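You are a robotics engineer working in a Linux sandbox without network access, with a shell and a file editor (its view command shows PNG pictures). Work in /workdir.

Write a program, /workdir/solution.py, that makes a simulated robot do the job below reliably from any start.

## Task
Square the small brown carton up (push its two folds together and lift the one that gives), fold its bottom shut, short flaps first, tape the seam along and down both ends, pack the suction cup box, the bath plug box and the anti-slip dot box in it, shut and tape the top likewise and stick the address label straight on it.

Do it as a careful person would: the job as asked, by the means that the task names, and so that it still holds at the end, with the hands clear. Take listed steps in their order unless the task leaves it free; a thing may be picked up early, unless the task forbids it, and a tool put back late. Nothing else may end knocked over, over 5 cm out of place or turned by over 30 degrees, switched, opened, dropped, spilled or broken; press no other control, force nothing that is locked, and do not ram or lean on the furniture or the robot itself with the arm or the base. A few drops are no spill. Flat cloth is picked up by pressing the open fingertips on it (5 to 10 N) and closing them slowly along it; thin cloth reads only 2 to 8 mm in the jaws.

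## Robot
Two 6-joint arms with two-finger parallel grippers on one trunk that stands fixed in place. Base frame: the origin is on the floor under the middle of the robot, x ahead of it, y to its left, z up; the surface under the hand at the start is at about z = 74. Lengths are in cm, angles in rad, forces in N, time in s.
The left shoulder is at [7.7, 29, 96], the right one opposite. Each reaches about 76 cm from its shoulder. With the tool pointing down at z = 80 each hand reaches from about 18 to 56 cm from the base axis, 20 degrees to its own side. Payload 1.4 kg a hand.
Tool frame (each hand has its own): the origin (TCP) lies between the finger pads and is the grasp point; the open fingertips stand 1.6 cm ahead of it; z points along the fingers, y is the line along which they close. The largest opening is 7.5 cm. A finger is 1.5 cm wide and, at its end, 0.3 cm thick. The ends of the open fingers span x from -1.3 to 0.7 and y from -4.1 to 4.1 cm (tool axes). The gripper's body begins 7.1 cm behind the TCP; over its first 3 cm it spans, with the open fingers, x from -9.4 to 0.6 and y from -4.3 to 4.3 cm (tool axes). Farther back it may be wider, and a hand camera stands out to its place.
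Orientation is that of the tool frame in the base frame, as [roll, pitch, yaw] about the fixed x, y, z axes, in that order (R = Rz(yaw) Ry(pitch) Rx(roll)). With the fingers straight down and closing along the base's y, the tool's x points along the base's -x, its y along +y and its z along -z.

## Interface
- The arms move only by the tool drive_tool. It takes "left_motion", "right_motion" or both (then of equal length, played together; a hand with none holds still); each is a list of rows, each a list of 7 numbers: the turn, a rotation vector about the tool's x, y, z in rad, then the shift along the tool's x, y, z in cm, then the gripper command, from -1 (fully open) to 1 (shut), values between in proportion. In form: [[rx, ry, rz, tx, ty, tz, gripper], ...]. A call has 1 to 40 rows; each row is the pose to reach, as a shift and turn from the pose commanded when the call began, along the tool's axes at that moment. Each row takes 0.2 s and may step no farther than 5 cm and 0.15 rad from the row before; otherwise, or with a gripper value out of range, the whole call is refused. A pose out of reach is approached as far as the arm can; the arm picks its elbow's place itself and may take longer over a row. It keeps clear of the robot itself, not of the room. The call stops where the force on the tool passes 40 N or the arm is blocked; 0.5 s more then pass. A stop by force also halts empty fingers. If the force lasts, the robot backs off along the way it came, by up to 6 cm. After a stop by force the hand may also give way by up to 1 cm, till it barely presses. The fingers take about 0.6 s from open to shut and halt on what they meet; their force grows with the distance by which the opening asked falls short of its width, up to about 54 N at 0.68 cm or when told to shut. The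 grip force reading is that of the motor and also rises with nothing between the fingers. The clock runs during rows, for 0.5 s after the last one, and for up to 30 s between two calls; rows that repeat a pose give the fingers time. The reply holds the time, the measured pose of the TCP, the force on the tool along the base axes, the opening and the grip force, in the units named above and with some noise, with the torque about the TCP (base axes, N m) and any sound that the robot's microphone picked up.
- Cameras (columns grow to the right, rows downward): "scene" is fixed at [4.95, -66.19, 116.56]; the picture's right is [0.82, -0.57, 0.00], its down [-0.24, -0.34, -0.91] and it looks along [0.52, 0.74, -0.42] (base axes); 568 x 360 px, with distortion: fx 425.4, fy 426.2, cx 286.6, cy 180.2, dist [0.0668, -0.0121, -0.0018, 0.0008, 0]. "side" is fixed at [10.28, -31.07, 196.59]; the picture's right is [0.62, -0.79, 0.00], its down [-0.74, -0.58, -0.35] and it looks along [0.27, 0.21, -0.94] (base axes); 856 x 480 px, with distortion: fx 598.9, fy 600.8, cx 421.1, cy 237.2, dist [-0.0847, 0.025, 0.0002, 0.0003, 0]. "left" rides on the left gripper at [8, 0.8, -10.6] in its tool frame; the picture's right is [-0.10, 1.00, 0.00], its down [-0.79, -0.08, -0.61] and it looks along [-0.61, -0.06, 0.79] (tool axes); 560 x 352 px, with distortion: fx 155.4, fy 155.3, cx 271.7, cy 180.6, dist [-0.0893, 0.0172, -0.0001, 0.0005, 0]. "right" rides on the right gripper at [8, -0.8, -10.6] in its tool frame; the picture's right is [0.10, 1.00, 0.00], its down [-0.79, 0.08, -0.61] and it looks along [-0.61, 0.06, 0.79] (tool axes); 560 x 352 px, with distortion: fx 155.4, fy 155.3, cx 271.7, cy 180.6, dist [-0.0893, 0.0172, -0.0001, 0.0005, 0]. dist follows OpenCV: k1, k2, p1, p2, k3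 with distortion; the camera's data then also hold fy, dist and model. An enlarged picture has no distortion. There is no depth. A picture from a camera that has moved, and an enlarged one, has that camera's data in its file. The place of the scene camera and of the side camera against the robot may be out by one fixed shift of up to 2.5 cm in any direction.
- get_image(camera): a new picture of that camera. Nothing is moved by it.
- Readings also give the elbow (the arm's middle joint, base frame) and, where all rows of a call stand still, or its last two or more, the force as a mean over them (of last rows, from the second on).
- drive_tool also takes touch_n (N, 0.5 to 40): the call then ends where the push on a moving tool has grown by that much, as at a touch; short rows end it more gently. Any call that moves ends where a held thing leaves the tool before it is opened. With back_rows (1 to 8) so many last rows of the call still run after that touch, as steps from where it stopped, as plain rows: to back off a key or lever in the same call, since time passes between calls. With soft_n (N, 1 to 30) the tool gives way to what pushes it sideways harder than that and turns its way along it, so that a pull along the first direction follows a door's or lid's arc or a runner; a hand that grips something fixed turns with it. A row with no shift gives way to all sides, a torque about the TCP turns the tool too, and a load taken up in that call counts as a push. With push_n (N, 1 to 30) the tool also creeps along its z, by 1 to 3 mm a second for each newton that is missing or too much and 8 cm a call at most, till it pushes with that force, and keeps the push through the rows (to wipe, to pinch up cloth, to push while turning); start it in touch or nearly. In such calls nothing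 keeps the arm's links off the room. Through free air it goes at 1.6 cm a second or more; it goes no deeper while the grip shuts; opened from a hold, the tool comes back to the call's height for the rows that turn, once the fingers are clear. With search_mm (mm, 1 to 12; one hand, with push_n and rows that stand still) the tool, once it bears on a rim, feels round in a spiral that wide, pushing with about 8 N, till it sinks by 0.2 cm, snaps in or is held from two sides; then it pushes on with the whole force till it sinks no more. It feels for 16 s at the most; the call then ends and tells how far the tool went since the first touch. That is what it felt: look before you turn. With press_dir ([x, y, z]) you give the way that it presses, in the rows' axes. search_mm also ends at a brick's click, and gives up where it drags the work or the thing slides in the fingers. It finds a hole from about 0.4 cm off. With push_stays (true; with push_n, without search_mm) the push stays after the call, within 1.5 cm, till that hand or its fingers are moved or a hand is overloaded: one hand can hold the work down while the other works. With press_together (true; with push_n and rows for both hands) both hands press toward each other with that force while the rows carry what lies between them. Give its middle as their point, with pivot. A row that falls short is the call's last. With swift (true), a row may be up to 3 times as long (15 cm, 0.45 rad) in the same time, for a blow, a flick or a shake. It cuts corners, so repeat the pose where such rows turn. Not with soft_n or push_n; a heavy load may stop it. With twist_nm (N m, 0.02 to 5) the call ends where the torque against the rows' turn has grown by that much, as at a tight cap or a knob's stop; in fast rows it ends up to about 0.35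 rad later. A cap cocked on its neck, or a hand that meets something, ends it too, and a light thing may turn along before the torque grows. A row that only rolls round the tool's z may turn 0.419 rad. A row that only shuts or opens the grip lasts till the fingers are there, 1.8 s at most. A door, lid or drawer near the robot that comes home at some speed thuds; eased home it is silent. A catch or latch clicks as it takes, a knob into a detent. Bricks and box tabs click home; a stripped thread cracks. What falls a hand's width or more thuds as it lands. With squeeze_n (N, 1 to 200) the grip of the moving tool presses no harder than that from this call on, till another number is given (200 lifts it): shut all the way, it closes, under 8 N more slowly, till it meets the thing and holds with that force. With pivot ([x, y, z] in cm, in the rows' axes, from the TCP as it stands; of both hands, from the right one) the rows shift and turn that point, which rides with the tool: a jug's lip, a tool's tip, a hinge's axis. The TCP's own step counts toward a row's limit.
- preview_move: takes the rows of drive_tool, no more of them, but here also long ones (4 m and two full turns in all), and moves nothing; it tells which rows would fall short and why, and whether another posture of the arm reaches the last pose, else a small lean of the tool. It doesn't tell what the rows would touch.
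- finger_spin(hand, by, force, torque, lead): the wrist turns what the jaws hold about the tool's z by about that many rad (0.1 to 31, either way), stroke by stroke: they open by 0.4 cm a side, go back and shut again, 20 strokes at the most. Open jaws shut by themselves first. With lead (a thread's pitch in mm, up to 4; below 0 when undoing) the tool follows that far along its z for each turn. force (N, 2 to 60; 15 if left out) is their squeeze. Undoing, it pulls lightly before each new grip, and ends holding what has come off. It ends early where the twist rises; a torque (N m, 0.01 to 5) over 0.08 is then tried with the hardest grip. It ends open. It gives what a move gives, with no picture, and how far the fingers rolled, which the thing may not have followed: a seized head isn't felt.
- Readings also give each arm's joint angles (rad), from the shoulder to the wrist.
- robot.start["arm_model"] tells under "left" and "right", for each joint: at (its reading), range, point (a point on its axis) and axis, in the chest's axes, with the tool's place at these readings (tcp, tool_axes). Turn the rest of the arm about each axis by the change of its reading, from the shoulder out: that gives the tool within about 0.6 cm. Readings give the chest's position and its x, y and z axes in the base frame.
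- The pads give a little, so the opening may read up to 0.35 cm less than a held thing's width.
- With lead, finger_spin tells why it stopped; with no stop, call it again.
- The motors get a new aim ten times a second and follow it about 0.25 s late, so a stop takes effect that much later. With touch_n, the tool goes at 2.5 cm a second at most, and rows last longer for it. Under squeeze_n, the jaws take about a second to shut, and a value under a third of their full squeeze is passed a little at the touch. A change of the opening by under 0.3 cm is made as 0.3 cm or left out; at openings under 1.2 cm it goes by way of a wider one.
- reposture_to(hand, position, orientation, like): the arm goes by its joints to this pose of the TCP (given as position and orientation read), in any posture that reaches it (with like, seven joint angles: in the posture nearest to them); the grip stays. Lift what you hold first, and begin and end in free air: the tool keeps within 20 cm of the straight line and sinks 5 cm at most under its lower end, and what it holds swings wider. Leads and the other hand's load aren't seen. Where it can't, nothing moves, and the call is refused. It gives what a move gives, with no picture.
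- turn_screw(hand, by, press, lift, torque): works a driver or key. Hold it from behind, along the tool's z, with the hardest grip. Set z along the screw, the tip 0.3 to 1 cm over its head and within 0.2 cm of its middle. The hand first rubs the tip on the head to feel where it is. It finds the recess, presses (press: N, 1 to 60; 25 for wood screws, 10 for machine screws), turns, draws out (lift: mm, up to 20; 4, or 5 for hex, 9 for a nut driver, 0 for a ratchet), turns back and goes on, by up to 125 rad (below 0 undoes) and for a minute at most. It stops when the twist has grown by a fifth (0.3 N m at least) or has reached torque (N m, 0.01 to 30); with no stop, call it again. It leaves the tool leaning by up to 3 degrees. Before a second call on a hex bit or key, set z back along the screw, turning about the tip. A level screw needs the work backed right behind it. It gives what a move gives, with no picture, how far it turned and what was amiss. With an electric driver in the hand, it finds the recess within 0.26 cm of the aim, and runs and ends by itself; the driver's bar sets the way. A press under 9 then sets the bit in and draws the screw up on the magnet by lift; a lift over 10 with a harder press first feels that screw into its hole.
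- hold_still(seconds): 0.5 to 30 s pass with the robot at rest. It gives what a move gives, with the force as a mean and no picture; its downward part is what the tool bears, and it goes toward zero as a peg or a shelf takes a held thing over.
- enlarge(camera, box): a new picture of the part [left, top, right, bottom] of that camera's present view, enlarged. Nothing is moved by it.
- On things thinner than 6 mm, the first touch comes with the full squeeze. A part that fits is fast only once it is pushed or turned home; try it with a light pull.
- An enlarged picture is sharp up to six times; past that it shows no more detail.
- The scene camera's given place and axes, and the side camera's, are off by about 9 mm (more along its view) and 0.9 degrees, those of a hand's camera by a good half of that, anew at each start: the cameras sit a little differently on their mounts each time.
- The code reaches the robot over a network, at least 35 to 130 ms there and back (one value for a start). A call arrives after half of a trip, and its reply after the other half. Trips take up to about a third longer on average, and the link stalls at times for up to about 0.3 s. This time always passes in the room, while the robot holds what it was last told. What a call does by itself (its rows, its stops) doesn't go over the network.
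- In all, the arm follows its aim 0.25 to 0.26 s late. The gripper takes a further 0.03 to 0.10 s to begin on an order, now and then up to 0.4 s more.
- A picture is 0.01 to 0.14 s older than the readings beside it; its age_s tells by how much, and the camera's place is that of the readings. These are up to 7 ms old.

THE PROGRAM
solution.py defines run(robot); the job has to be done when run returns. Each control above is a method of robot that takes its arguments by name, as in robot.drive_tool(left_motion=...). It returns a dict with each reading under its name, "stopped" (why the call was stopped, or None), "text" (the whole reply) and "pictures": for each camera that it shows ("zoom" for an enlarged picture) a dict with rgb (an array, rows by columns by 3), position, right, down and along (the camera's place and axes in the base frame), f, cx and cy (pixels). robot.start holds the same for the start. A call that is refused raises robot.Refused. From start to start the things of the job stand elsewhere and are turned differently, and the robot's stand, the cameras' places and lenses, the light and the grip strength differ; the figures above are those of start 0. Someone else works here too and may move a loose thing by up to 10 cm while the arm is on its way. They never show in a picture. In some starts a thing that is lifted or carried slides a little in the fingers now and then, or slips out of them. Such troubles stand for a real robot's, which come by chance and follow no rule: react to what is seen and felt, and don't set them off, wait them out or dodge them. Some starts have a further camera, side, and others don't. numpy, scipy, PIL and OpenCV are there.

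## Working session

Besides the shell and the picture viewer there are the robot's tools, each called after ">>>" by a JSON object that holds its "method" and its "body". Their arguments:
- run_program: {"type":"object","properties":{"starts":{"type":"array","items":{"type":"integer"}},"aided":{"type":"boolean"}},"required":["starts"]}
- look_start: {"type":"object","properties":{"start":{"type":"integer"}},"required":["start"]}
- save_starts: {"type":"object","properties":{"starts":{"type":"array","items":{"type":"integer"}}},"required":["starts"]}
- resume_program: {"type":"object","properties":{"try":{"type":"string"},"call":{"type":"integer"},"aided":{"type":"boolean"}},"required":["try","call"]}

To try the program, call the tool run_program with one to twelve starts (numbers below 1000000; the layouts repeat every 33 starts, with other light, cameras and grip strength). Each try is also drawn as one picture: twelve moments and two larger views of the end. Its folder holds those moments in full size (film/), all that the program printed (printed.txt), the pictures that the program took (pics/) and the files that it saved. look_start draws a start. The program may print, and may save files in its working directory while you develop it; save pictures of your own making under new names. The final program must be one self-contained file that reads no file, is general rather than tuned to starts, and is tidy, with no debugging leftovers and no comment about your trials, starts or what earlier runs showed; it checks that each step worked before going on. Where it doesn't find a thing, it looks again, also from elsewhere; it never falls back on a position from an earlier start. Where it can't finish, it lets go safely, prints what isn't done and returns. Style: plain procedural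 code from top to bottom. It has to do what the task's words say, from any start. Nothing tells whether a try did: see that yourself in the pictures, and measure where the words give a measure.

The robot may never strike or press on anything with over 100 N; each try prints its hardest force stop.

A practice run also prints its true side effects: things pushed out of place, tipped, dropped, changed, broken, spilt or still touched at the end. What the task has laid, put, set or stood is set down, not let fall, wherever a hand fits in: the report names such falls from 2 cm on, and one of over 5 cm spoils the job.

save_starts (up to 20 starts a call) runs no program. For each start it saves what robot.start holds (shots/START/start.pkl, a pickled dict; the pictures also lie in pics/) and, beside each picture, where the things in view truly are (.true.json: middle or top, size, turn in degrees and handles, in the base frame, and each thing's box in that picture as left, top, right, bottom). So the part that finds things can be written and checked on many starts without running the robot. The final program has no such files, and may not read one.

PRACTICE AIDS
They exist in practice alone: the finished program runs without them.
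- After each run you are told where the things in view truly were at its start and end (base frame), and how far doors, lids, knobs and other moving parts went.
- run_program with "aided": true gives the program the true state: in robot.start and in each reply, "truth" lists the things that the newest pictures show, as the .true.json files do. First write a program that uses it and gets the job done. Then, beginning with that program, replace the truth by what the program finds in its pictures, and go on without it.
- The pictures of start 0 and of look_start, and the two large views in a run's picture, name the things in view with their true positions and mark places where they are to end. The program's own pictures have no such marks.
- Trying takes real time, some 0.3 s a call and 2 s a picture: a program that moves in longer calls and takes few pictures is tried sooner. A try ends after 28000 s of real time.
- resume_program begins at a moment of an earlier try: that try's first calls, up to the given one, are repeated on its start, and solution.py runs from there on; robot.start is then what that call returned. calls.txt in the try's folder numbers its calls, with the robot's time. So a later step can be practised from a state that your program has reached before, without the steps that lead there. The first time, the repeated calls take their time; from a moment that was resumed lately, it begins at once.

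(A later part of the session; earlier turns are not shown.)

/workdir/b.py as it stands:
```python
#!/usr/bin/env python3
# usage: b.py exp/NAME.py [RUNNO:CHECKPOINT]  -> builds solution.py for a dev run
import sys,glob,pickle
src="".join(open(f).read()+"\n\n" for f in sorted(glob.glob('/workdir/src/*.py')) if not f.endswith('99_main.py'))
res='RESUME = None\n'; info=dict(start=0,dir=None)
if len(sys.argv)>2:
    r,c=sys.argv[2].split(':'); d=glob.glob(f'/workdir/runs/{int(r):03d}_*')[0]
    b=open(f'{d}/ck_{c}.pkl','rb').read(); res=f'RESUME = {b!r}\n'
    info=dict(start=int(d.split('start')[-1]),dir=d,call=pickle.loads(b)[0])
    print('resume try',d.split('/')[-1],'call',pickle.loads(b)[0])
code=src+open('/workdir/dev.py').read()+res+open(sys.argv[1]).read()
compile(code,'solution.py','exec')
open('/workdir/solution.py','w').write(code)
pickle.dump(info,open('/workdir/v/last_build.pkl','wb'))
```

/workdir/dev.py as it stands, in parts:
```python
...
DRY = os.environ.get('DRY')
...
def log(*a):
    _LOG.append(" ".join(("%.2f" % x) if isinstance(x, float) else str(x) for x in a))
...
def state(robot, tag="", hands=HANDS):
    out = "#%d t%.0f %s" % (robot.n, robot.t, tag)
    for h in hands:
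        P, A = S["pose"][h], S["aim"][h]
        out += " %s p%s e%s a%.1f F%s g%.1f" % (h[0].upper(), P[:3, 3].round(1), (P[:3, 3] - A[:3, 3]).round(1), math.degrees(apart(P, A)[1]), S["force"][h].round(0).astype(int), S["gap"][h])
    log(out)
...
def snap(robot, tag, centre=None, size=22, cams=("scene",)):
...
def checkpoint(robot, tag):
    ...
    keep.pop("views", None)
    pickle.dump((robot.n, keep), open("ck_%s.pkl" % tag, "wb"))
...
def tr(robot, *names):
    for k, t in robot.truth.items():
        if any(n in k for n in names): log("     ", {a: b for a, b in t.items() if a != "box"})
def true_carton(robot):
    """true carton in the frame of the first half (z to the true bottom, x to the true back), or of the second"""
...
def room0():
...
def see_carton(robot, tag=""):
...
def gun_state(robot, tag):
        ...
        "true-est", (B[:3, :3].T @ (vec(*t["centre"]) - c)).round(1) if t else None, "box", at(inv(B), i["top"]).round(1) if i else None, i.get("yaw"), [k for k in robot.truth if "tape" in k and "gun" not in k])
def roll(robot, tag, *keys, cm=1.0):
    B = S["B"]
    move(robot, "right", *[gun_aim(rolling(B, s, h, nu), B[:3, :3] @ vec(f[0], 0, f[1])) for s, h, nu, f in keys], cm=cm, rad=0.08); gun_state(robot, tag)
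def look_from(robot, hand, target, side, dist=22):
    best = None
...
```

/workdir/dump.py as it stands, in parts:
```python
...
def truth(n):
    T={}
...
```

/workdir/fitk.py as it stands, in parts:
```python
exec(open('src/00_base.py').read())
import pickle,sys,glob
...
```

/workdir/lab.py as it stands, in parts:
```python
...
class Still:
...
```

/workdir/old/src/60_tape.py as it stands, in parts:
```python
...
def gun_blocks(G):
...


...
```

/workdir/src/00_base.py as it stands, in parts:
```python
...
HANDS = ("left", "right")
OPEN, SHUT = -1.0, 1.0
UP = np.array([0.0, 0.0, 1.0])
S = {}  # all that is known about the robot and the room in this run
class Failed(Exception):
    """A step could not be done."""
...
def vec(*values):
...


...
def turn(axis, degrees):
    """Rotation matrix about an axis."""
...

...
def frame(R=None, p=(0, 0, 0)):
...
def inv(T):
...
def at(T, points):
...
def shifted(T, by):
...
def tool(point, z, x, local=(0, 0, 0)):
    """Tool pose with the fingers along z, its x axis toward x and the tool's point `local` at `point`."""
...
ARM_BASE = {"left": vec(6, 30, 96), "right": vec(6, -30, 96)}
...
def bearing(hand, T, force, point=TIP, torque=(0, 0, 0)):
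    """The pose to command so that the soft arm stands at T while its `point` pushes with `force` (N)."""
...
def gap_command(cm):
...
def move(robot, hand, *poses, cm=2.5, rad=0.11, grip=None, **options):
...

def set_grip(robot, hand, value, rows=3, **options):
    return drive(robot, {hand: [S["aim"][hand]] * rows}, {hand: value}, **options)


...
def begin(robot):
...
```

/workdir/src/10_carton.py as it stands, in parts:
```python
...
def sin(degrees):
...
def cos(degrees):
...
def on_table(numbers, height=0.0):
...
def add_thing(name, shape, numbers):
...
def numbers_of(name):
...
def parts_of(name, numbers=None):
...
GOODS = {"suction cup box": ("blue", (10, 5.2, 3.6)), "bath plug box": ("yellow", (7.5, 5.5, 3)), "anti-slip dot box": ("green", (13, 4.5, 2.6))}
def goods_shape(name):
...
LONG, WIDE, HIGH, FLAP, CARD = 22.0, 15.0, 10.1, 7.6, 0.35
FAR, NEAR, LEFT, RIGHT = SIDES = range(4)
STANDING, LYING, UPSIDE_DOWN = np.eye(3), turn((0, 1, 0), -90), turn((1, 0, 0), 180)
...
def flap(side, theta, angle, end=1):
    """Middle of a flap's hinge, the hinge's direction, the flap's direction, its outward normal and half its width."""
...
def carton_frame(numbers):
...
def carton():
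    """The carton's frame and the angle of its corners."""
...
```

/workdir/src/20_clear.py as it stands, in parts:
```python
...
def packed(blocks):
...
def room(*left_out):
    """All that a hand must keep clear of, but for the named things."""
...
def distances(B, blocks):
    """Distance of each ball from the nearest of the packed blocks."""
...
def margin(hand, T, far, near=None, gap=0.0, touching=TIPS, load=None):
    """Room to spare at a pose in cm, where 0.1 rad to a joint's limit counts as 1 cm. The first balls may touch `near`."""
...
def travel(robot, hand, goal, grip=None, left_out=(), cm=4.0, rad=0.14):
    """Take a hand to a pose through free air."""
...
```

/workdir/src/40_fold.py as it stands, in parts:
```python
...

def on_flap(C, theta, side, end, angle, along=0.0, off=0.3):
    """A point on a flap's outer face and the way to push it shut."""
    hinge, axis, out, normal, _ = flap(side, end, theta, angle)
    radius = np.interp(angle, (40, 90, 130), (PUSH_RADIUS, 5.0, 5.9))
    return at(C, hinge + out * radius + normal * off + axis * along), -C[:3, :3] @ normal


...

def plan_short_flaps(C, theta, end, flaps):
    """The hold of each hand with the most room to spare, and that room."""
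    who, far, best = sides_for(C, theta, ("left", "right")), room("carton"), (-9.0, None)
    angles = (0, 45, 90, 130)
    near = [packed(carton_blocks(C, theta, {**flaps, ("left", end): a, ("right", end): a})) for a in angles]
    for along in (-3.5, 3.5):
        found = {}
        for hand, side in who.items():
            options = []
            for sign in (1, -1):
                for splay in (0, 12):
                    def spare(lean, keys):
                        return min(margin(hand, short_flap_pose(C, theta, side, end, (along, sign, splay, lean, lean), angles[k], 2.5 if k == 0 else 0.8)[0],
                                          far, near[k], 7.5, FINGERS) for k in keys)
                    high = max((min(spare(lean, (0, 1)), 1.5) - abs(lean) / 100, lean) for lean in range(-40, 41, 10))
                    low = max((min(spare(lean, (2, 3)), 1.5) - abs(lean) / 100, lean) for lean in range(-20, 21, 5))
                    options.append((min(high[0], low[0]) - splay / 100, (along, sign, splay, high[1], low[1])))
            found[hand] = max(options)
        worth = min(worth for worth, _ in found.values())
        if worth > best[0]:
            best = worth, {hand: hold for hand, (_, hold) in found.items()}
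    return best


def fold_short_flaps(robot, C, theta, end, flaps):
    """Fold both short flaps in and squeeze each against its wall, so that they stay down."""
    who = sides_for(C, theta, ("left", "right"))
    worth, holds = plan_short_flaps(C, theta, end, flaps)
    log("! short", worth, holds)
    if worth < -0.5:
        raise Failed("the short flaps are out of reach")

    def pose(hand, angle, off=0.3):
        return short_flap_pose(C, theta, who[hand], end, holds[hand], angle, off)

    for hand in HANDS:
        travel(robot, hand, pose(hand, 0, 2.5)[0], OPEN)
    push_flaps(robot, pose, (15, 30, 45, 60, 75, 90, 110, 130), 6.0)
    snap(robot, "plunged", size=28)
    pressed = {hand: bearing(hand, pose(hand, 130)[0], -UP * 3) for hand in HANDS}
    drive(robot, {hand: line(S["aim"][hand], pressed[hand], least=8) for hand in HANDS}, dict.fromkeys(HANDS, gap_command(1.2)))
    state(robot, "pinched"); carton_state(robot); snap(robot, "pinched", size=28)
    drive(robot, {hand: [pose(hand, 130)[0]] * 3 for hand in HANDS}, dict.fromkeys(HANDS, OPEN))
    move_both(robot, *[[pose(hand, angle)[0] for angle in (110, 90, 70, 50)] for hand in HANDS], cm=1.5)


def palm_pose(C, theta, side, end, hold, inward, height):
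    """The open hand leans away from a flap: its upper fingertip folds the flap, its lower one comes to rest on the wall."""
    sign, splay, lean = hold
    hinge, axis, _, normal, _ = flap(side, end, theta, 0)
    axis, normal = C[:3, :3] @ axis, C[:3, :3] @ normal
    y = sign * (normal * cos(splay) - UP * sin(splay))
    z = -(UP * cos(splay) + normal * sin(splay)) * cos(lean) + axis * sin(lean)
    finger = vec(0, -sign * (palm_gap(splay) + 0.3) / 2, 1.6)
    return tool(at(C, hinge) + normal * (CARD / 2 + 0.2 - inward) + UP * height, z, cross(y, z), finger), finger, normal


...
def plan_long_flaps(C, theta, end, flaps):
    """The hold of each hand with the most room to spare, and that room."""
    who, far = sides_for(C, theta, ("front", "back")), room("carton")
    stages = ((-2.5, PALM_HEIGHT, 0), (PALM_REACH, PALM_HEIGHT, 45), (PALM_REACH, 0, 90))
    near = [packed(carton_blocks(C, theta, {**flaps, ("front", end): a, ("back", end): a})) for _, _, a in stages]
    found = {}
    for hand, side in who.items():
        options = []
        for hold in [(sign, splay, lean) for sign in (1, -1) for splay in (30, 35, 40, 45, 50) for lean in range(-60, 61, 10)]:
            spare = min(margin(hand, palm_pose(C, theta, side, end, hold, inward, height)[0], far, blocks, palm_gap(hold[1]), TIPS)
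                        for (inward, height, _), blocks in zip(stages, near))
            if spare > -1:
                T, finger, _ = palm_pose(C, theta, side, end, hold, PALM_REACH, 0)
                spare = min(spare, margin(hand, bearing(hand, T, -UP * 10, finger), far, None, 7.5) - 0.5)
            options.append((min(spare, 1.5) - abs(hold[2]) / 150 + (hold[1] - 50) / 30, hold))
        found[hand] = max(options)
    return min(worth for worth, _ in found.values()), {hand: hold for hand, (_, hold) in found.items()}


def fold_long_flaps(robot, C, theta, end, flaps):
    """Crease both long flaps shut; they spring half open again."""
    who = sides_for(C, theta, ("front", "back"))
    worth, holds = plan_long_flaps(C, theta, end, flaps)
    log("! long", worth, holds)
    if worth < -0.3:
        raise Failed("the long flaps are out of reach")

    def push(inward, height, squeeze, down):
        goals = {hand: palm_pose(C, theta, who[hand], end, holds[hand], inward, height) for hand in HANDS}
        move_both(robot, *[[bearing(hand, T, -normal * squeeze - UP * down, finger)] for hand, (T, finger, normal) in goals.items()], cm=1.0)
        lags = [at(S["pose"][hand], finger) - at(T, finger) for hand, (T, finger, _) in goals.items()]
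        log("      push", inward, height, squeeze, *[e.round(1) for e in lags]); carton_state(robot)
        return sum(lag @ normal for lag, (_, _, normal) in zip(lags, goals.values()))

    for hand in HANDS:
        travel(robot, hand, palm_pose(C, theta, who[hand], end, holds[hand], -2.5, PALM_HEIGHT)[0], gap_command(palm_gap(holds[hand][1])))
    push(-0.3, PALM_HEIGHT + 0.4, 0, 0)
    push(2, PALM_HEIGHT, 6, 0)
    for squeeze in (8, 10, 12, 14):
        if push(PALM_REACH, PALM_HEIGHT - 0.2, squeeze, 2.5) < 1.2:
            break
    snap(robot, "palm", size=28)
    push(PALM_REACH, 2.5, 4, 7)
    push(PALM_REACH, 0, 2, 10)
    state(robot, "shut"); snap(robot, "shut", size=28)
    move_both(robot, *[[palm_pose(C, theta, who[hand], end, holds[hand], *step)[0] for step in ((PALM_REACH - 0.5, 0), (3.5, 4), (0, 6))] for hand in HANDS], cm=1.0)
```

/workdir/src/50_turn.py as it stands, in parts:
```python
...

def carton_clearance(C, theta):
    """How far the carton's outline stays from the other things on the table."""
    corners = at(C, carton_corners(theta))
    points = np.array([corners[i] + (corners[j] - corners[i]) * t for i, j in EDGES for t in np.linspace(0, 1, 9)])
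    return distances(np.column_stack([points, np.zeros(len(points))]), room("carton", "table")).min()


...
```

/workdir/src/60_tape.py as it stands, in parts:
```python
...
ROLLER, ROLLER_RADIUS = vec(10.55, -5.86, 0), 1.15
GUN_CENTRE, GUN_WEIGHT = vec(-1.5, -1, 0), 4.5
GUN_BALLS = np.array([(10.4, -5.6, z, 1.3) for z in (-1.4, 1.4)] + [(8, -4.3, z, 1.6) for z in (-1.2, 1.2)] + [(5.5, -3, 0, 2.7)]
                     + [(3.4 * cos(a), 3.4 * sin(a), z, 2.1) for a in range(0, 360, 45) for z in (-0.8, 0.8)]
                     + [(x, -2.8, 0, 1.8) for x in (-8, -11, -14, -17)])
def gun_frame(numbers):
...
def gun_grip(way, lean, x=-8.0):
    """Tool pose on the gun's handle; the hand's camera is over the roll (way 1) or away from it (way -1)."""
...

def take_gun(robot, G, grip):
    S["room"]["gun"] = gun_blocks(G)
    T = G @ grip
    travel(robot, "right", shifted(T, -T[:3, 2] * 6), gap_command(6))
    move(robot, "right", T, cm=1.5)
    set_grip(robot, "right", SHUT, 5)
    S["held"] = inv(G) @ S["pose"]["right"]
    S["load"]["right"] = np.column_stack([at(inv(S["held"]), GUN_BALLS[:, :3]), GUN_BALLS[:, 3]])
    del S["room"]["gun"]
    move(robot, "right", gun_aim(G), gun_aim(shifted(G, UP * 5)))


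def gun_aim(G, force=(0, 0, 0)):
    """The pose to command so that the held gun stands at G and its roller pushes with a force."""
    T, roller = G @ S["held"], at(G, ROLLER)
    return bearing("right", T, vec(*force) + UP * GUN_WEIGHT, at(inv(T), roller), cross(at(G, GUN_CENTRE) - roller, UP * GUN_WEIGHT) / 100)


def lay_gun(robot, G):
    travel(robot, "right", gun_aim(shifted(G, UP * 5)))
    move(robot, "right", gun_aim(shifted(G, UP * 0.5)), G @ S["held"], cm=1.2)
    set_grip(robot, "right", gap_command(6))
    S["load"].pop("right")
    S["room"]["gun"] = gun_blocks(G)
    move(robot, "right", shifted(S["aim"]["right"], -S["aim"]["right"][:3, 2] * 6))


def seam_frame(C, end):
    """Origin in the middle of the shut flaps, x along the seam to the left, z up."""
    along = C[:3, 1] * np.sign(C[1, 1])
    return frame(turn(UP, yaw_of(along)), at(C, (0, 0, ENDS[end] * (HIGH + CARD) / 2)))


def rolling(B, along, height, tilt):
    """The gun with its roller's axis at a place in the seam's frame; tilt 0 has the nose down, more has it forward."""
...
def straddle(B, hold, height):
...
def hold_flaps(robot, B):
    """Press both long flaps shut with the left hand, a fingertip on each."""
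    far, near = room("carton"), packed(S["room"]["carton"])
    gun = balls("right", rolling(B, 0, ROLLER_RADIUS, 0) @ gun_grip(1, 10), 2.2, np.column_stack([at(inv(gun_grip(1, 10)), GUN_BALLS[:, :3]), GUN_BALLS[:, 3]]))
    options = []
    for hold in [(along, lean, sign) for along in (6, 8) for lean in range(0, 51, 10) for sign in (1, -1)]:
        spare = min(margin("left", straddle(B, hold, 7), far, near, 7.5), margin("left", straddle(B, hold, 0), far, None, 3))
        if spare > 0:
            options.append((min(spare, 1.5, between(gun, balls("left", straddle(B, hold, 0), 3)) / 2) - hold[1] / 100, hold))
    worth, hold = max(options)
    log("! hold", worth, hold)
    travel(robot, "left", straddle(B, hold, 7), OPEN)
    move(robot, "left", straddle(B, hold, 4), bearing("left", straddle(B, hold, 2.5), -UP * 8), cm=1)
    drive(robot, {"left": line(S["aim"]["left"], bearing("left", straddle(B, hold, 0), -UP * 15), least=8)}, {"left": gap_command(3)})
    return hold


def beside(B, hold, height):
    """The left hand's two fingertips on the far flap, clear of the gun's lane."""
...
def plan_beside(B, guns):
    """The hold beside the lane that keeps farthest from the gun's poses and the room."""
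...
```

```bash
cd /workdir && python3 - <<'EOF'
import re
s=open('src/40_fold.py').read()
s=s.replace("def on_flap(C, theta, side, end, angle,","def on_flap(C, theta, side, angle,").replace("flap(side, end, theta, angle)","flap(side, theta, angle)").replace("flap(side, end, theta, 0)","flap(side, theta, 0)")
s=s.replace("side, end, ","side, ").replace("who[hand], end, ","who[hand], ").replace("(C, theta, end, flaps)","(C, theta)")
s=s.replace('("left", "right"))','(LEFT, RIGHT))').replace('("front", "back"))','(FAR, NEAR))')
s=s.replace('{**flaps, ("left", end): a, ("right", end): a}','(0, 0, a, a)').replace('{**flaps, ("front", end): a, ("back", end): a}','(a, a, 90, 90)')
s=s.replace('def fold_short_flaps(robot, C, theta, end, flaps):','def fold_short_flaps(robot):').replace('def fold_long_flaps(robot, C, theta, end, flaps):','def fold_long_flaps(robot):')
s=s.replace('stay down."""\n','stay down."""\n    C, theta = carton()\n').replace('half open again."""\n','half open again."""\n    C, theta = carton()\n')
s="\n".join(l+"  #DEV" if re.match(r"\s*(log|snap|state)\(",l) and not l.endswith("#DEV") else l for l in s.split("\n"))
s=s.replace("for angle in (110, 90, 70, 50)] for hand in HANDS], cm=1.5)\n","for angle in (110, 90, 70, 50)] for hand in HANDS], cm=1.5)\n    numbers_of(\"carton\")[6:] = 95\n")
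s=s.rstrip("\n")+'\n    numbers_of("carton")[4:6] = 48\n'
open('src/40_fold.py','w').write(s)

s=open('src/60_tape.py').read()
a=s.index("def take_gun"); b=s.index("def gun_aim")
s=s[:a]+'''def take_gun(robot, grip):
    G = gun_frame(numbers_of("gun"))
    T = G @ grip
    travel(robot, "right", shifted(T, -T[:3, 2] * 6), gap_command(6))
    move(robot, "right", T, cm=1.5)
    set_grip(robot, "right", SHUT, 5)
    S["held"] = inv(G) @ S["pose"]["right"]
    S["load"]["right"] = gun_load(S["held"])
    del S["things"]["gun"]
    move(robot, "right", gun_aim(G), gun_aim(shifted(G, UP * 5)))


def gun_load(grip):
    return np.column_stack([at(inv(grip), GUN_BALLS[:, :3]), GUN_BALLS[:, 3]])


'''+s[b:]
s=s.replace('def lay_gun(robot, G):\n','def lay_gun(robot, numbers):\n    G = gun_frame(numbers)\n').replace('    S["room"]["gun"] = gun_blocks(G)\n','    add_thing("gun", gun_shape, numbers)\n')
s=s.replace("def seam_frame(C, end):","def seam_frame(C):").replace("ENDS[end] * (HIGH + CARD) / 2","(HIGH + CARD) / 2").replace('packed(S["room"]["carton"])','packed(parts_of("carton"))')
s=s.replace('np.column_stack([at(inv(gun_grip(1, 10)), GUN_BALLS[:, :3]), GUN_BALLS[:, 3]])','gun_load(gun_grip(1, 10))')
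s=s.rstrip("\n")+'''


def tape_seam(robot):
    """Run the gun up the right end, along the seam and down the left end, while the left hand holds the flaps shut."""
    r, edge = ROLLER_RADIUS, LONG / 2 + CARD + ROLLER_RADIUS
    hold = hold_flaps(robot, seam_frame(carton()[0]))
    numbers_of("carton")[4:] = 90
    look(robot, "carton")
    B = seam_frame(carton()[0])
    S["B"] = B  #DEV

    def roll(*keys, cm=1.0):
        move(robot, "right", *[gun_aim(rolling(B, *key[:3]), B[:3, 0] * key[3] + UP * key[4]) for key in keys], cm=cm, rad=0.08)
        gun_state(robot, "roll")  #DEV

    travel(robot, "right", gun_aim(rolling(B, -edge - 3.5, -TAPE_DOWN, 0)))
    checkpoint(robot, "ready%d" % S["lower flaps"])  #DEV
    roll((-edge - 1, -TAPE_DOWN, 0, 0, 0))
    snap(robot, "near", at(B, (-11, 0, -3)), 14)  #DEV
    roll((-edge, -TAPE_DOWN, 0, 7, 0))
    roll((-edge, -2.5, 0, 7, 1), (-edge, 0, 0, 6, 1), (0.3 * r - edge, 0.7 * r, 0, 4, -3), (r - edge, r, 0, 3, -7))
    roll((-3, r, 0, 2, -7))
    snap(robot, "top", at(B, (-8, 0, -3)), 14)  #DEV
    move(robot, "left", straddle(B, hold, 1), straddle(B, hold, 7))
    hold = plan_beside(B, [rolling(B, *key) for key in ((-3, r, 0), (2, r, -20), (8, r, -48), (edge, 0, -48), (edge, -6, -48), (edge + 2, -6, -25))])[1]
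    travel(robot, "left", beside(B, hold, 4), SHUT)
    move(robot, "left", beside(B, hold, 0), bearing("left", beside(B, hold, 0), -UP * 12), cm=1)
    roll((2, r, -20, 0, -7), (8, r, -48, 0, -7))
    roll((edge + 0.5, r, -48, 0.5, -7))
    move(robot, "left", bearing("left", beside(B, hold, 0), -UP * 15 + B[:3, 0] * 3))
    roll((edge, -1.5, -48, -2, 0), (edge, -2, -48, -6, -1), cm=0.7)
    roll((edge, -TAPE_DOWN, -48, -6, -1), cm=0.7)
    snap(robot, "down", at(B, (8, 0, 0)), 25)  #DEV
    roll((edge + 0.5, -TAPE_DOWN, -48, 0, 0))
    roll(*[(edge + 0.8 + (tilt + 48) / 22, -TAPE_DOWN, tilt, 0, 0) for tilt in (-38, -28, -18)], (edge + 10, -TAPE_DOWN, -18, 0, 0))
    move(robot, "left", beside(B, hold, 4))
    roll((edge + 8, 8, 0, 0, 0), cm=3)
'''
s=s.replace("GUN_CENTRE, GUN_WEIGHT","TAPE_DOWN = 5.5  # the tape goes so far down the ends\nGUN_CENTRE, GUN_WEIGHT",1)
open('src/60_tape.py','w').write(s)

open('src/65_pack.py','w').write('''# ---------------------------------------------------------------- packing
# The short flaps swing deep into the carton, so the boxes go in its middle: two side by side, the shortest on the lowest.

PACKING = {"suction cup box": (-3.6, 0.0), "anti-slip dot box": (3.3, 0.0), "bath plug box": (3.3, 2.6)}  # across and height
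BOX_LEAN, BOX_ALONG = 13, 1.4  # held so, the hand and its camera fit between the short flaps


def box_grip(name, sign):
    """Tool pose across a box, in the frame of its foot."""
    return tool((sign * BOX_ALONG, 0, max(2.3, GOODS[name][1][2] - 0.9)), (sign * sin(BOX_LEAN), 0, -cos(BOX_LEAN)), (sign, 0, 0))


def box_load(name, grip):
    size = vec(*GOODS[name][1])
    points = [(x * (size[0] - size[2]) / 2, y * (size[1] - size[2]) / 2, size[2] / 2) for x in (-1, 0, 1) for y in (-1, 1)]
    return np.column_stack([at(inv(grip), points), np.full(6, size[2] * 0.55)])


def stowing(C, name, way):
    """A box's foot on its way in: over the carton, in its middle, over its place and there."""
    across, height = PACKING[name]
    steps = ((0, 18.5, 0), (0, 4.8, 0), (across, 4.3, 10), (across, height + 0.3, 10))
    return [C @ frame(turn((0, 1, 0), -math.copysign(tilt, across)) @ turn(UP, 90 * way), (x, 0, z + 1.5 * CARD - HIGH / 2)) for x, z, tilt in steps]


def plan_stowing(C):
    """The room to spare for the left hand in the carton, and the end that its camera is to face."""
    far = room("carton", *GOODS)
    return max((min(margin("left", F @ box_grip(name, 1), far) for name in PACKING for F in stowing(C, name, way)[:3]), way) for way in (1, -1))


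def pack_box(robot, name):
    F, far, width = on_table(numbers_of(name)), room(name, "table"), GOODS[name][1][1]
    worth, sign = max((min(margin("left", shifted(F @ box_grip(name, sign), UP * up), far, None, 7.5) for up in (0, 5)), sign) for sign in (1, -1))
    log("! pick", name, worth, sign, plan_stowing(carton()[0]))  #DEV
    grip = box_grip(name, sign)
    travel(robot, "left", shifted(F @ grip, UP * 5), OPEN)
    settle(robot, "left", F @ grip)
    set_grip(robot, "left", SHUT, 6, squeeze_n=12)
    state(robot, "gripped", ["left"]); tr(robot, name)  #DEV
    grip = inv(F @ frame(turn(UP, 90 - 90 * sign))) @ S["pose"]["left"]
    grip[1, 3] = 0.0
    S["load"]["left"] = box_load(name, grip)
    del S["things"][name]
    move(robot, "left", shifted(S["aim"]["left"], UP * 5))
    C = carton()[0]
    poses = [F @ grip for F in stowing(C, name, plan_stowing(C)[1])]
    travel(robot, "left", poses[0])
    snap(robot, "over", size=30, cams=("scene", "left"))  #DEV
    move(robot, "left", *poses[1:3], cm=1.5)
    settle(robot, "left", poses[3])
    state(robot, "in", ["left"]); tr(robot, name); snap(robot, "in", size=30, cams=("side", "left"))  #DEV
    del S["load"]["left"]
    set_grip(robot, "left", gap_command(width + 0.9), squeeze_n=200)
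    move(robot, "left", shifted(poses[3], UP * 3), *poses[1::-1], cm=2)
    tr(robot, name)  #DEV
''')
s=open('src/00_base.py').read()
s=s.replace('def set_grip(','''def settle(robot, hand, T, within=0.2):
    """Bring a hand to a pose nearby, and make up for what its readings say it falls short."""
    aim = T
    for _ in range(3):
        move(robot, hand, aim, cm=1.5)
        miss = T[:3, 3] - S["pose"][hand][:3, 3]
        if np.abs(miss).max() < within:
            break
        aim = shifted(aim, np.clip(0.7 * miss, -0.5, 0.5))


def set_grip(''')
open('src/00_base.py','w').write(s)
s=open('dev.py').read()
s=s.replace('''def roll(robot, tag, *keys, cm=1.0):
    B = S["B"]
    move(robot, "right", *[gun_aim(rolling(B, s, h, nu), B[:3, :3] @ vec(f[0], 0, f[1])) for s, h, nu, f in keys], cm=cm, rad=0.08); gun_state(robot, tag)
''','''def look(robot, *names):
    if "carton" in names: see_carton(robot)
''')
s=s.replace('''        if any(n in k for n in names): log("     ", {a: b for a, b in t.items() if a != "box"})''','''        if any(n in k for n in names): log("     ", *[b for a, b in t.items() if a not in ("box", "size")], *(("in carton", at(inv(C), t["centre"]).round(1)) if k in GOODS and (C := true_carton(robot)[0]) is not None else ()))''')
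open('dev.py','w').write(s)
EOF
cat > k20.py <<'EOF'
from lab import *
begin(Still(0)); room0(); S["posture"],S["lower flaps"]=STANDING,90
add_thing("carton",carton_shape,(41,-11,45,90,0,0,0,0))
for x,y in ((37,-2),(41,-2),(37,-7),(41,-7),(44,-7),(37,-12),(41,-12),(41,-16)):
    print(x,y,' '.join('%d:%.1f%s'%(yaw,*(lambda p:(p[0],'+' if p[1]>0 else '-'))(plan_stowing(carton_frame(vec(x,y,yaw,90))))) for yaw in range(-90,90,15)))
EOF
python3 k20.py
```

```text
37 -2 -90:-3.9+ -75:1.1+ -60:1.7+ -45:0.4- -30:1.8- -15:0.7- 0:-4.3- 15:-7.4- 30:-10.5- 45:-12.0+ 60:-10.0- 75:-6.9-
41 -2 -90:-4.7+ -75:0.3+ -60:0.9+ -45:-3.1+ -30:0.3- -15:1.3- 0:-3.7- 15:-6.7- 30:-9.8- 45:-12.0+ 60:-10.8- 75:-7.7-
37 -7 -90:-3.2+ -75:1.3+ -60:-2.6+ -45:-3.7- -30:0.8- -15:-2.2- 0:-5.2- 15:-8.3- 30:-11.3- 45:-12.0+ 60:-9.2- 75:-6.2-
41 -7 -90:-3.9+ -75:0.2+ -60:-12.0+ -45:-12.0+ -30:-12.0+ -15:0.4- 0:-4.6- 15:-7.6- 30:-10.6- 45:-12.0+ 60:-10.0- 75:-6.9-
44 -7 -90:-4.4+ -75:-12.0+ -60:-12.0+ -45:-12.0+ -30:-12.0+ -15:-12.0+ 0:-4.1- 15:-7.2- 30:-10.2- 45:-12.0+ 60:-10.4- 75:-7.4-
37 -12 -90:-2.6+ -75:-12.0+ -60:-12.0+ -45:-12.0+ -30:-12.0+ -15:-3.0- 0:-6.0- 15:-9.0- 30:-12.0+ 45:-11.6- 60:-8.6- 75:-5.5-
41 -12 -90:-12.0+ -75:-12.0+ -60:-12.0+ -45:-12.0+ -30:-12.0+ -15:-12.0+ 0:-12.0+ 15:-8.4- 30:-11.4- 45:-12.0+ 60:-9.3- 75:-6.2-
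41 -16 -90:-12.0+ -75:-12.0+ -60:-12.0+ -45:-12.0+ -30:-12.0+ -15:-12.0+ 0:-12.0+ 15:-12.0+ 30:-12.0+ 45:-12.0+ 60:-12.0+ 75:-12.0+
```

```bash
cd /workdir && cat > k21.py <<'EOF'
from dump import truth
import numpy as np
for n in range(32):
    T=truth(n); f=lambda k,key='centre': ('(%2.0f,%3.0f;%4.0f)'%(*T[k][key][:2],T[k]['yaw'])) if k in T else '     ?       '
    print('%2d'%n,f('small brown carton inside','top'),*[f(k) for k in ('suction cup box','bath plug box','anti-slip dot box','address label')])
EOF
python3 k21.py; python3 - <<'EOF'
import cv2,numpy as np,pickle
ims=[]
for n in (1,2,5,23,11,29):
    s=pickle.load(open(f'/workdir/shots/{n}/start.pkl','rb')); im=cv2.resize(s['pictures']['side']['rgb'][:,:,::-1],(560,315)); cv2.putText(im,str(n),(5,20),0,.7,(0,255,255),2); ims.append(im)
cv2.imwrite('/workdir/v/m.jpg',np.vstack([np.hstack(ims[:3]),np.hstack(ims[3:])]))
EOF
```

```text
 0 (40, -7; -87) (30, 14; -61) (47, 17; 116) (33, 26; 164) (61, 14; -78)
 1 (40, 13; -50) (37, 42; -62) (24, 46;  48) (26, 30; -86) (50, 45; -48)
 2 (43, 15; -54) (24, 34; 117) (36, 35; 142) (23, 54;  54) (44, 46; -30)
 3 (47, -8; -91) (36, 10; 148) (51, 10;  12) (38, 26; 142) (65, 13; -91)
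 4 (43, -4; -99) (38, 23;  35) (55, 30;-126) (35, 40;  34) (67, 23;-103)
 5 (47, 23; -63) (29, 26; 138) (34, 37;  14) (22, 60; -77) (44, 49; -30)
 6 (41, -1; -83) (27, 21;-141) (32, 32;   3) (45, 38; 112) (56, 22; -83)
 7 (43,-16; -96) (59, 20; 174) (53,  7; 154) (41, 26; -57) (63,  4; -96)
 8 (43, -6; -93) (44, 37; 104) (33, 13;-102) (48, 17;-138) (62, 14; -93)
 9 (48,  0;-100) (45, 19;  -6) (63, 27; 174) (47, 43; -18) (71, 28; -86)
10 (45, -5; -79) (48, 17; 176) (48, 35; 170) (38, 32;  71) (67, 17;-116)
11 (36,-15;-151) (47,  3;-143) (57, -7; -61) (60,  9; 169) (64,-14;-137)
12 (32,-11; -78) (26, 10;-158) (40, 12;-171) (31, 30;  61) (48, 18; -77)
13 (32,-14;-102) (40, 16; -29) (50,  1;-158) (50, 32; -70) (64,  6; -78)
14 (36,-17; -86) (43,  3; -48) (57,  4; 120) (56, 17; 134) (66,  3; -96)
15 (39, -6; -90) (43, 16; -97) (39, 40;  -1) (30, 21; 120) (60, 20; -99)
16 (34,  2; -97) (52, 37; -10) (33, 21;-149) (41, 47; 173) (56, 23; -72)
17 (36,-13; -87) (33,  4; -97) (53,  8;-111) (36, 27; -35) (62, 10; -92)
18 (44,  1; -83) (32, 25; -97) (47, 18;  29) (32, 42; 149) (59, 24; -83)
19 (37, -9; -95) (40, 16;-171) (39, 35;  18) (29, 28; -85) (56, 11; -95)
20 (44,-12; -85) (56, 15;  -7) (45, 24; 172) (58, 26;-179) (77,  9;-112)
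21 (35, -4; -81) (32, 18; -38) (33, 32;-141) (45, 36;  53) (59, 21; -90)
22 (45, -9; -94) (37, 16;-104) (54,  8;-136) (52, 26; 114) (64, 12; -94)
23 (42,  9; -32) (21, 35;-174) (32, 30;-106) (12, 48;  49) (37, 40; -47)
24 (37,-11; -86) (44, 16; -19) (57,  9;  91) (54, 29;   0) (68, 10;-104)
25 (36, -4; -99) (30, 15; -75) (55, 29;  80) (34, 29;-142) (59, 16; -96)
26 (34,-15; -96) (37,  5;  44) (49, -0;   3) (40, 21;-129) (50, 18; -94)
27 (33, -8; -75) (32, 17;  71) (32, 32;  20) (45, 26; -98) (56, 19;-105)
28 (42,-16; -76) (39,  4; -83) (50,  9;  81) (47, 26; -51) (60,  8; -57)
29 (31,-12;-157) (42,  5;  12) (51,  0;  47) (53, 16; -87) (62,-12;-139)
30 (46,-10; -96) (36,  8; -62) (50, 13;  33) (43, 26; 134) (68, 13; -55)
31 (39, -8; -95) (38, 27;  68) (59, 12;  73) (47, 23; -89) (71,  5; -79)
```

View /workdir/v/m.jpg

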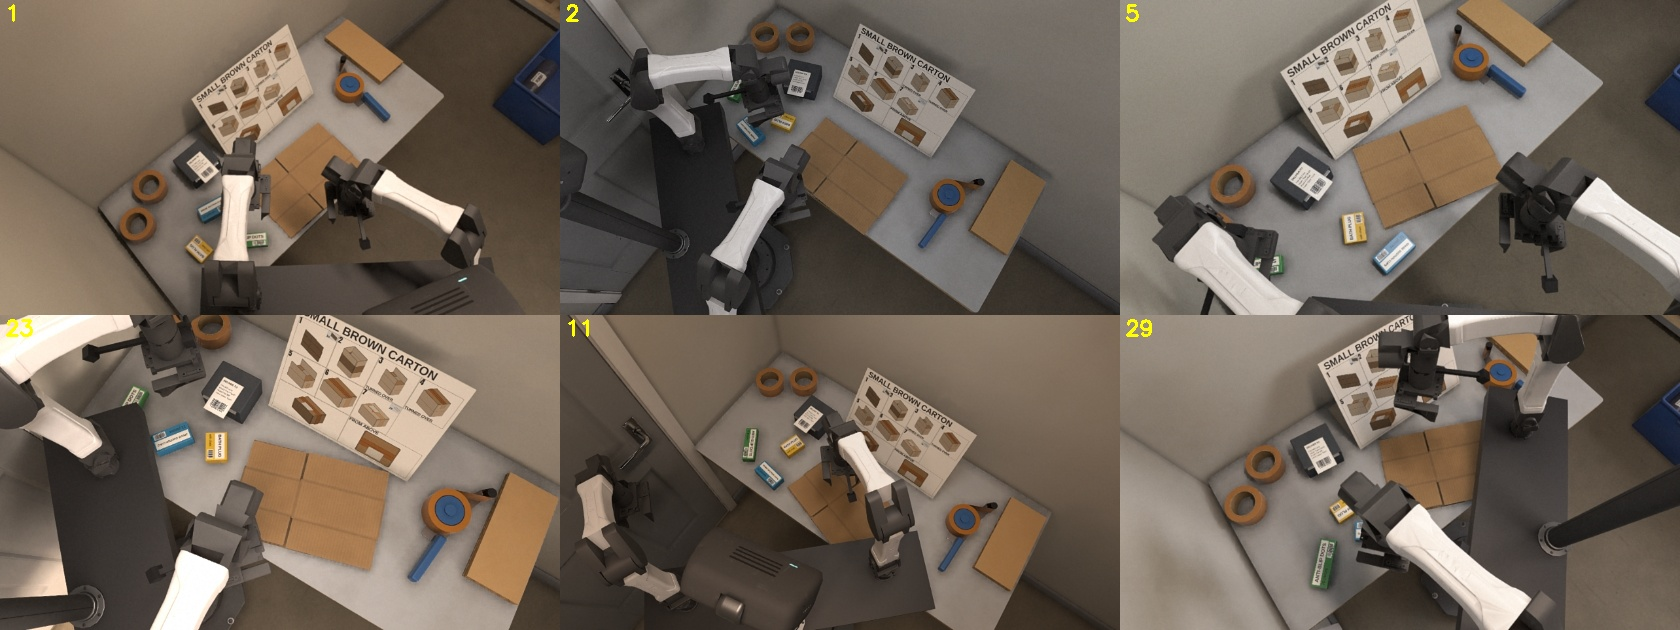

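```bash
cd /workdir && cat > src/65_pack.py <<'EOF'
# ---------------------------------------------------------------- packing
# The short flaps swing deep into the carton, so the boxes go in its middle: two side by side, the shortest on the lowest.

PACKING = {"suction cup box": (-3.6, 0.0), "anti-slip dot box": (3.3, 0.0), "bath plug box": (3.3, 2.6)}  # across and height
PACKING_GRIP = (1.4, 13, 0)  # with a box held so, the hand and its camera fit between the short flaps


def box_grip(name, sign, along, lean, tilt):
    """Tool pose across a box, in the frame of its foot."""
    height = max(2.3 + 3.5 * sin(abs(tilt)), GOODS[name][1][2] - 0.9)
    return frame(turn((1, 0, 0), tilt), (sign * along, 0, height)) @ tool((0, 0, 0), (sign * sin(lean), 0, -cos(lean)), (sign, 0, 0))


def box_balls(name, F):
    size = vec(*GOODS[name][1])
    points = [(x * (size[0] - size[2]) / 2, y * (size[1] - size[2]) / 2, size[2] / 2) for x in (-1, -0.5, 0, 0.5, 1) for y in (-1, 1)]
    return np.column_stack([at(F, points), np.full(len(points), size[2] * 0.6)])


def grip_room(hand, F, grip, far):
    return min(margin(hand, shifted(F @ grip, UP * up), far, None, 7.5) for up in (0, 5))


def stowing(C, name, way):
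    """A box's foot on its way in: over the carton, in its middle, over its place and there."""
    across, height = PACKING[name]
    steps = ((0, 18.5, 0), (0, 4.8, 0), (across, 4.3, 10), (across, height + 0.3, 10))
    return [C @ frame(turn((0, 1, 0), -math.copysign(tilt, across)) @ turn(UP, 90 * way), (x, 0, z + 1.5 * CARD - HIGH / 2)) for x, z, tilt in steps]


def plan_stowing(C):
    """The room to spare for the hand that reaches best into the carton, that hand, and the end that its camera is to face."""
    far = room("carton", *GOODS)
    return max((min(margin(hand, F @ box_grip(name, 1, *PACKING_GRIP), far) for name in PACKING for F in stowing(C, name, way)[:3]), hand, way)
               for hand in HANDS for way in (1, -1))


def take_box(robot, hand, name, grip):
    """Pick a box up; gives the hand's pose in the frame of the box's foot."""
    F = on_table(numbers_of(name))
    travel(robot, hand, shifted(F @ grip, UP * 5), OPEN)
    settle(robot, hand, F @ grip)
    set_grip(robot, hand, SHUT, 6, squeeze_n=12)
    state(robot, "gripped", [hand]); tr(robot, name)  #DEV
    held = inv(F) @ S["pose"][hand]
    held[:3, :3], held[1, 3] = grip[:3, :3], 0.0
    S["load"][hand] = box_balls(name, inv(held))
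    del S["things"][name]
    move(robot, hand, shifted(S["aim"][hand], UP * 5))
    return held


def pass_box(robot, name, places):
    """Set a box down with the left hand on the best of some places, which come with a liking each."""
    far, best = room(name, "table"), (-9.0,)
    for key in product((1, -1), (0,), (0, 15, -15, 30, -30, -45, -60), (0, 15, -15)):
        grip, cost = box_grip(name, *key), abs(key[2]) / 60 + abs(key[3]) / 15
        start = min(2.0, grip_room("left", on_table(numbers_of(name)), grip, far))
        for place, liking in places:
            if start > 0 and start + liking - cost > best[0]:
                spare = min(start, grip_room("left", on_table(place), grip, far))
                if spare > 0 and spare + liking - cost > best[0]:
                    best = spare + liking - cost, grip, place
    if len(best) == 1:
        raise Failed("the %s is out of reach" % name)
    _, grip, place = best
    log("! pass", name, best[0], place)  #DEV
    T = on_table(place) @ take_box(robot, "left", name, grip)
    travel(robot, "left", shifted(T, UP * 5))
    settle(robot, "left", T)
    del S["load"]["left"]
    set_grip(robot, "left", OPEN, squeeze_n=200)
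    add_thing(name, goods_shape(name), place)
    move(robot, "left", shifted(T, UP * 5))
    park(robot, "left")


def packing_hold(hand, name, place):
    """The room to spare for taking a box from a place into the carton, and the way round that gives it."""
    far = room(name, "table")
    return max((min(2.0, grip_room(hand, on_table(place), box_grip(name, sign, *PACKING_GRIP), far)), sign) for sign in (1, -1))


def pack_box(robot, name):
    _, hand, way = plan_stowing(carton()[0])
    if packing_hold(hand, name, numbers_of(name))[0] < 0.7:
        places = [(place, packing_hold(hand, name, place)[0]) for place in product(range(26, 47, 4), range(-12, 25, 4), range(0, 180, 30))
                  if distances(box_balls(name, on_table(place)), room(name, "table")).min() > 2 and over_table(place) > 4]
        pass_box(robot, name, [(place, spare) for place, spare in places if spare > 1.2])
        look(robot, name)
    sign = packing_hold(hand, name, numbers_of(name))[1]
    grip = frame(turn(UP, 90 - 90 * sign)) @ take_box(robot, hand, name, box_grip(name, sign, *PACKING_GRIP))
    poses = [F @ grip for F in stowing(carton()[0], name, way)]
    travel(robot, hand, poses[0])
    snap(robot, "over", size=30, cams=("scene", hand))  #DEV
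    move(robot, hand, *poses[1:3], cm=1.5)
    settle(robot, hand, poses[3])
    state(robot, "in", [hand]); tr(robot, name); snap(robot, "in", size=20, cams=("side", hand))  #DEV
    del S["load"][hand]
    set_grip(robot, hand, gap_command(GOODS[name][1][1] + 0.9), squeeze_n=200)
    move(robot, hand, shifted(poses[3], UP * 3), *poses[1::-1], cm=2)
    tr(robot, *GOODS)  #DEV
EOF
cat >> src/20_clear.py <<'EOF'


def park(robot, hand):
    """Take a hand out of the other one's way."""
    side = np.sign(ARM_BASE[hand][1])
    travel(robot, hand, tool((30, side * 33, 99), -UP, (-1, 0, 0)))
EOF
python3 - <<'EOF'
s=open('/workdir/dev.py').read()
s=s.replace('''    if "carton" in names: see_carton(robot)
''','''    if "carton" in names: see_carton(robot)
    for k in names:
        if k in GOODS and k in robot.truth and not DRY: t = robot.truth[k]; log("      believed - true", numbers_of(k) - (*t["centre"][:2], t["yaw"])); numbers_of(k)[:] = *t["centre"][:2], t["yaw"]
def over_table(p): return p[0] - 24
''')
open('/workdir/dev.py','w').write(s)
EOF
cat > exp/k1.py <<'EOF'
def experiment(robot):
    S["dev_centre"] = vec(41, -11, 86)
    for name in PACKING:
        pack_box(robot, name); look(robot, "carton")
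    snap(robot, "packed", size=20, cams=("side", "right"))
    checkpoint(robot, "packed")
EOF
./b.py exp/k1.py 53:upright && time ./dry.py; sed -i 's/(lambda p:(p\[0\],.*)(plan_stowing/(lambda p:(p[0],p[1][0]))(plan_stowing/; s/((37,-2).*):/((37,-7),(41,-7),(44,-7),(37,-12),(41,-12),(45,-12),(37,-17),(41,-17),(45,-17)):/; s/range(-90,90,15)/range(0,90,10)/' k20.py; python3 k20.py
```

```text
resume try 053_start0 call 153
! pass suction cup box 3.37 (30, 16, 0)
! pass anti-slip dot box 4.00 (30, 12, 150)
! pass bath plug box 4.00 (30, 12, 150)
real time 1 s, calls 245, sim 134 s
37 -7 0:-2.2r 10:1.8r 20:3.1r 30:2.5r 40:2.2r 50:2.9r 60:2.4r 70:0.4r 80:-2.8r
41 -7 0:0.3r 10:2.3r 20:2.3r 30:1.5r 40:1.8r 50:2.5r 60:1.6r 70:-2.3r 80:-4.4r
44 -7 0:0.7r 10:2.3r 20:1.4r 30:0.5r 40:1.2r 50:2.1r 60:1.1r 70:-2.8r 80:-4.9r
37 -12 0:1.2r 10:3.1r 20:3.1r 30:2.5r 40:3.0r 50:3.2r 60:1.3r 70:0.3r 80:-2.2r
41 -12 0:1.6r 10:3.0r 20:2.4r 30:2.1r 40:2.7r 50:2.5r 60:0.5r 70:-3.1r 80:-3.7r
45 -12 0:1.9r 10:2.2r 20:1.3r 30:1.4r 40:2.2r 50:1.9r 60:-2.1r 70:-4.1r 80:-6.1r
37 -17 0:2.8r 10:3.4r 20:2.9r 30:3.1r 40:3.6r 50:1.9r 60:0.9r 70:0.5r 80:0.1r
41 -17 0:3.0r 10:2.9r 20:2.3r 30:2.8r 40:3.2r 50:1.3r 60:-2.1r 70:-2.6r 80:-3.1r
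45 -17 0:2.8r 10:2.1r 20:1.6r 30:2.3r 40:2.6r 50:0.7r 60:-3.3r 70:-4.9r 80:-7.4r
real	0m1.896s
user	0m2.026s
sys	0m0.059s
```

>>> {"method": "resume_program", "body": {"try": "053_start0", "call": 153, "aided": true}}

```text
start 0: the program ran to its end; ended at 478 s after 82 calls; force stops 0; side effects: none; picture: runs/054_start0/film.png
truly, at the start (base frame, cm): suction cup box middle [30.2, 14.2, 75.8], turned -61.0 degrees; small brown carton inside top [39.8, -7.0, 81.8], turned -87.0 degrees; bath plug box middle [47.3, 17.1, 75.5], turned 116.0 degrees; anti-slip dot box middle [32.8, 26.1, 75.3], turned 164.0 degrees; address label middle [60.8, 14.3, 81.5], turned -78.0 degrees; small brown carton left bottom flap middle [35.6, -3.7, 74.8], turned to 0.0 degrees (shut 90.0, open 0.0); small brown carton front bottom flap middle [35.4, -7.3, 74.2], turned to 0.0 degrees (shut 90.0, open 0.0); small brown carton back bottom flap middle [36.1, -22.2, 75.1], turned to 0.0 degrees (shut 90.0, open 0.0); small brown carton left wall middle [44.1, -3.3, 74.8], turned to 2.0 degrees (shut 90.0, open 0.0); small brown carton right bottom flap middle [36.6, -25.7, 74.4], turned to -0.0 degrees (shut 90.0, open 0.0); small brown carton back wall middle [44.9, -21.8, 75.1], turned to 178.0 degrees (shut 90.0, open 0.0); small brown carton right wall middle [45.1, -25.3, 74.4], turned to 2.0 degrees (shut 90.0, open 0.0); small brown carton left top flap middle [52.6, -2.9, 74.8], turned to 0.0 degrees (shut 90.0, open 0.0); small brown carton front top flap middle [53.1, -6.4, 74.2], turned to 0.0 degrees (shut 90.0, open 0.0); small brown carton back top flap middle [53.8, -21.4, 75.1], turned to 0.0 degrees (shut 90.0, open 0.0); label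 feeder middle [64.1, 15.0, 77.7], turned -78.0 degrees
truly, at the end (base frame, cm): small brown carton middle [47.7, -5.4, 79.2], turned -51.0 degrees; suction cup box middle [39.2, -14.0, 76.5], turned -45.0 degrees; small brown carton inside top [41.7, -10.2, 74.8], turned -51.0 degrees; bath plug box middle [43.9, -8.2, 78.8], turned -49.0 degrees; anti-slip dot box middle [43.6, -8.5, 76.0], turned -52.0 degrees; address label middle [60.8, 14.3, 81.5], turned -78.0 degrees; small brown carton back top flap middle [36.2, -15.5, 88.1], turned to 1.0 degrees (shut 90.0, open 0.0); small brown carton front top flap middle [47.7, -5.4, 88.1], turned to 0.4 degrees (shut 90.0, open 0.0); small brown carton right top flap middle [49.0, -19.1, 87.7], turned to 0.0 degrees (shut 90.0, open 0.0); small brown carton left top flap middle [34.9, -1.8, 87.7], turned to 0.4 degrees (shut 90.0, open 0.0); small brown carton back wall middle [36.2, -15.6, 79.2], turned to 92.5 degrees (shut 90.0, open 0.0); small brown carton right wall middle [49.0, -19.1, 79.2], turned to 87.5 degrees (shut 90.0, open 0.0); small brown carton left wall middle [34.8, -1.8, 79.2], turned to 87.5 degrees (shut 90.0, open 0.0); small brown carton back bottom flap middle [39.1, -13.2, 74.2], turned to 90.3 degrees (shut 90.0, open 0.0); small brown carton right bottom flap middle [46.5, -16.3, 74.6], turned to 90.0 degrees (shut 90.0, open 0.0); small brown carton front bottom flap middle [44.7, -7.8, 74.2], turned to 90.2 degrees (shut 90.0, open 0.0)
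truly, parts that move: small brown carton left bottom flap turns from 90 (shut) to 0 (open) degrees: 0 at the start, 0 to 90.6 on the way, 90 at the end; small brown carton front bottom flap turns from 90 (shut) to 0 (open) degrees: 0 at the start, 0 to 90.3 on the way, 90.2 at the end; small brown carton back bottom flap turns from 90 (shut) to 0 (open) degrees: 0 at the start, 0 to 90.4 on the way, 90.3 at the end; small brown carton left wall turns from 90 (shut) to 0 (open) degrees: 2 at the start, 2 to 87.5 on the way, 87.5 at the end; small brown carton right bottom flap turns from 90 (shut) to 0 (open) degrees: -0 at the start, -0 to 92.8 on the way, 90 at the end; small brown carton back wall turns from 90 (shut) to 0 (open) degrees: 178 at the start, 92.5 to 178 on the way, 92.5 at the end; small brown carton right wall turns from 90 (shut) to 0 (open) degrees: 2 at the start, 2 to 87.5 on the way, 87.5 at the end; small brown carton left top flap turns from 90 (shut) to 0 (open) degrees: 0 at the start, 0 to 0.4 on the way, 0.4 at the end
```

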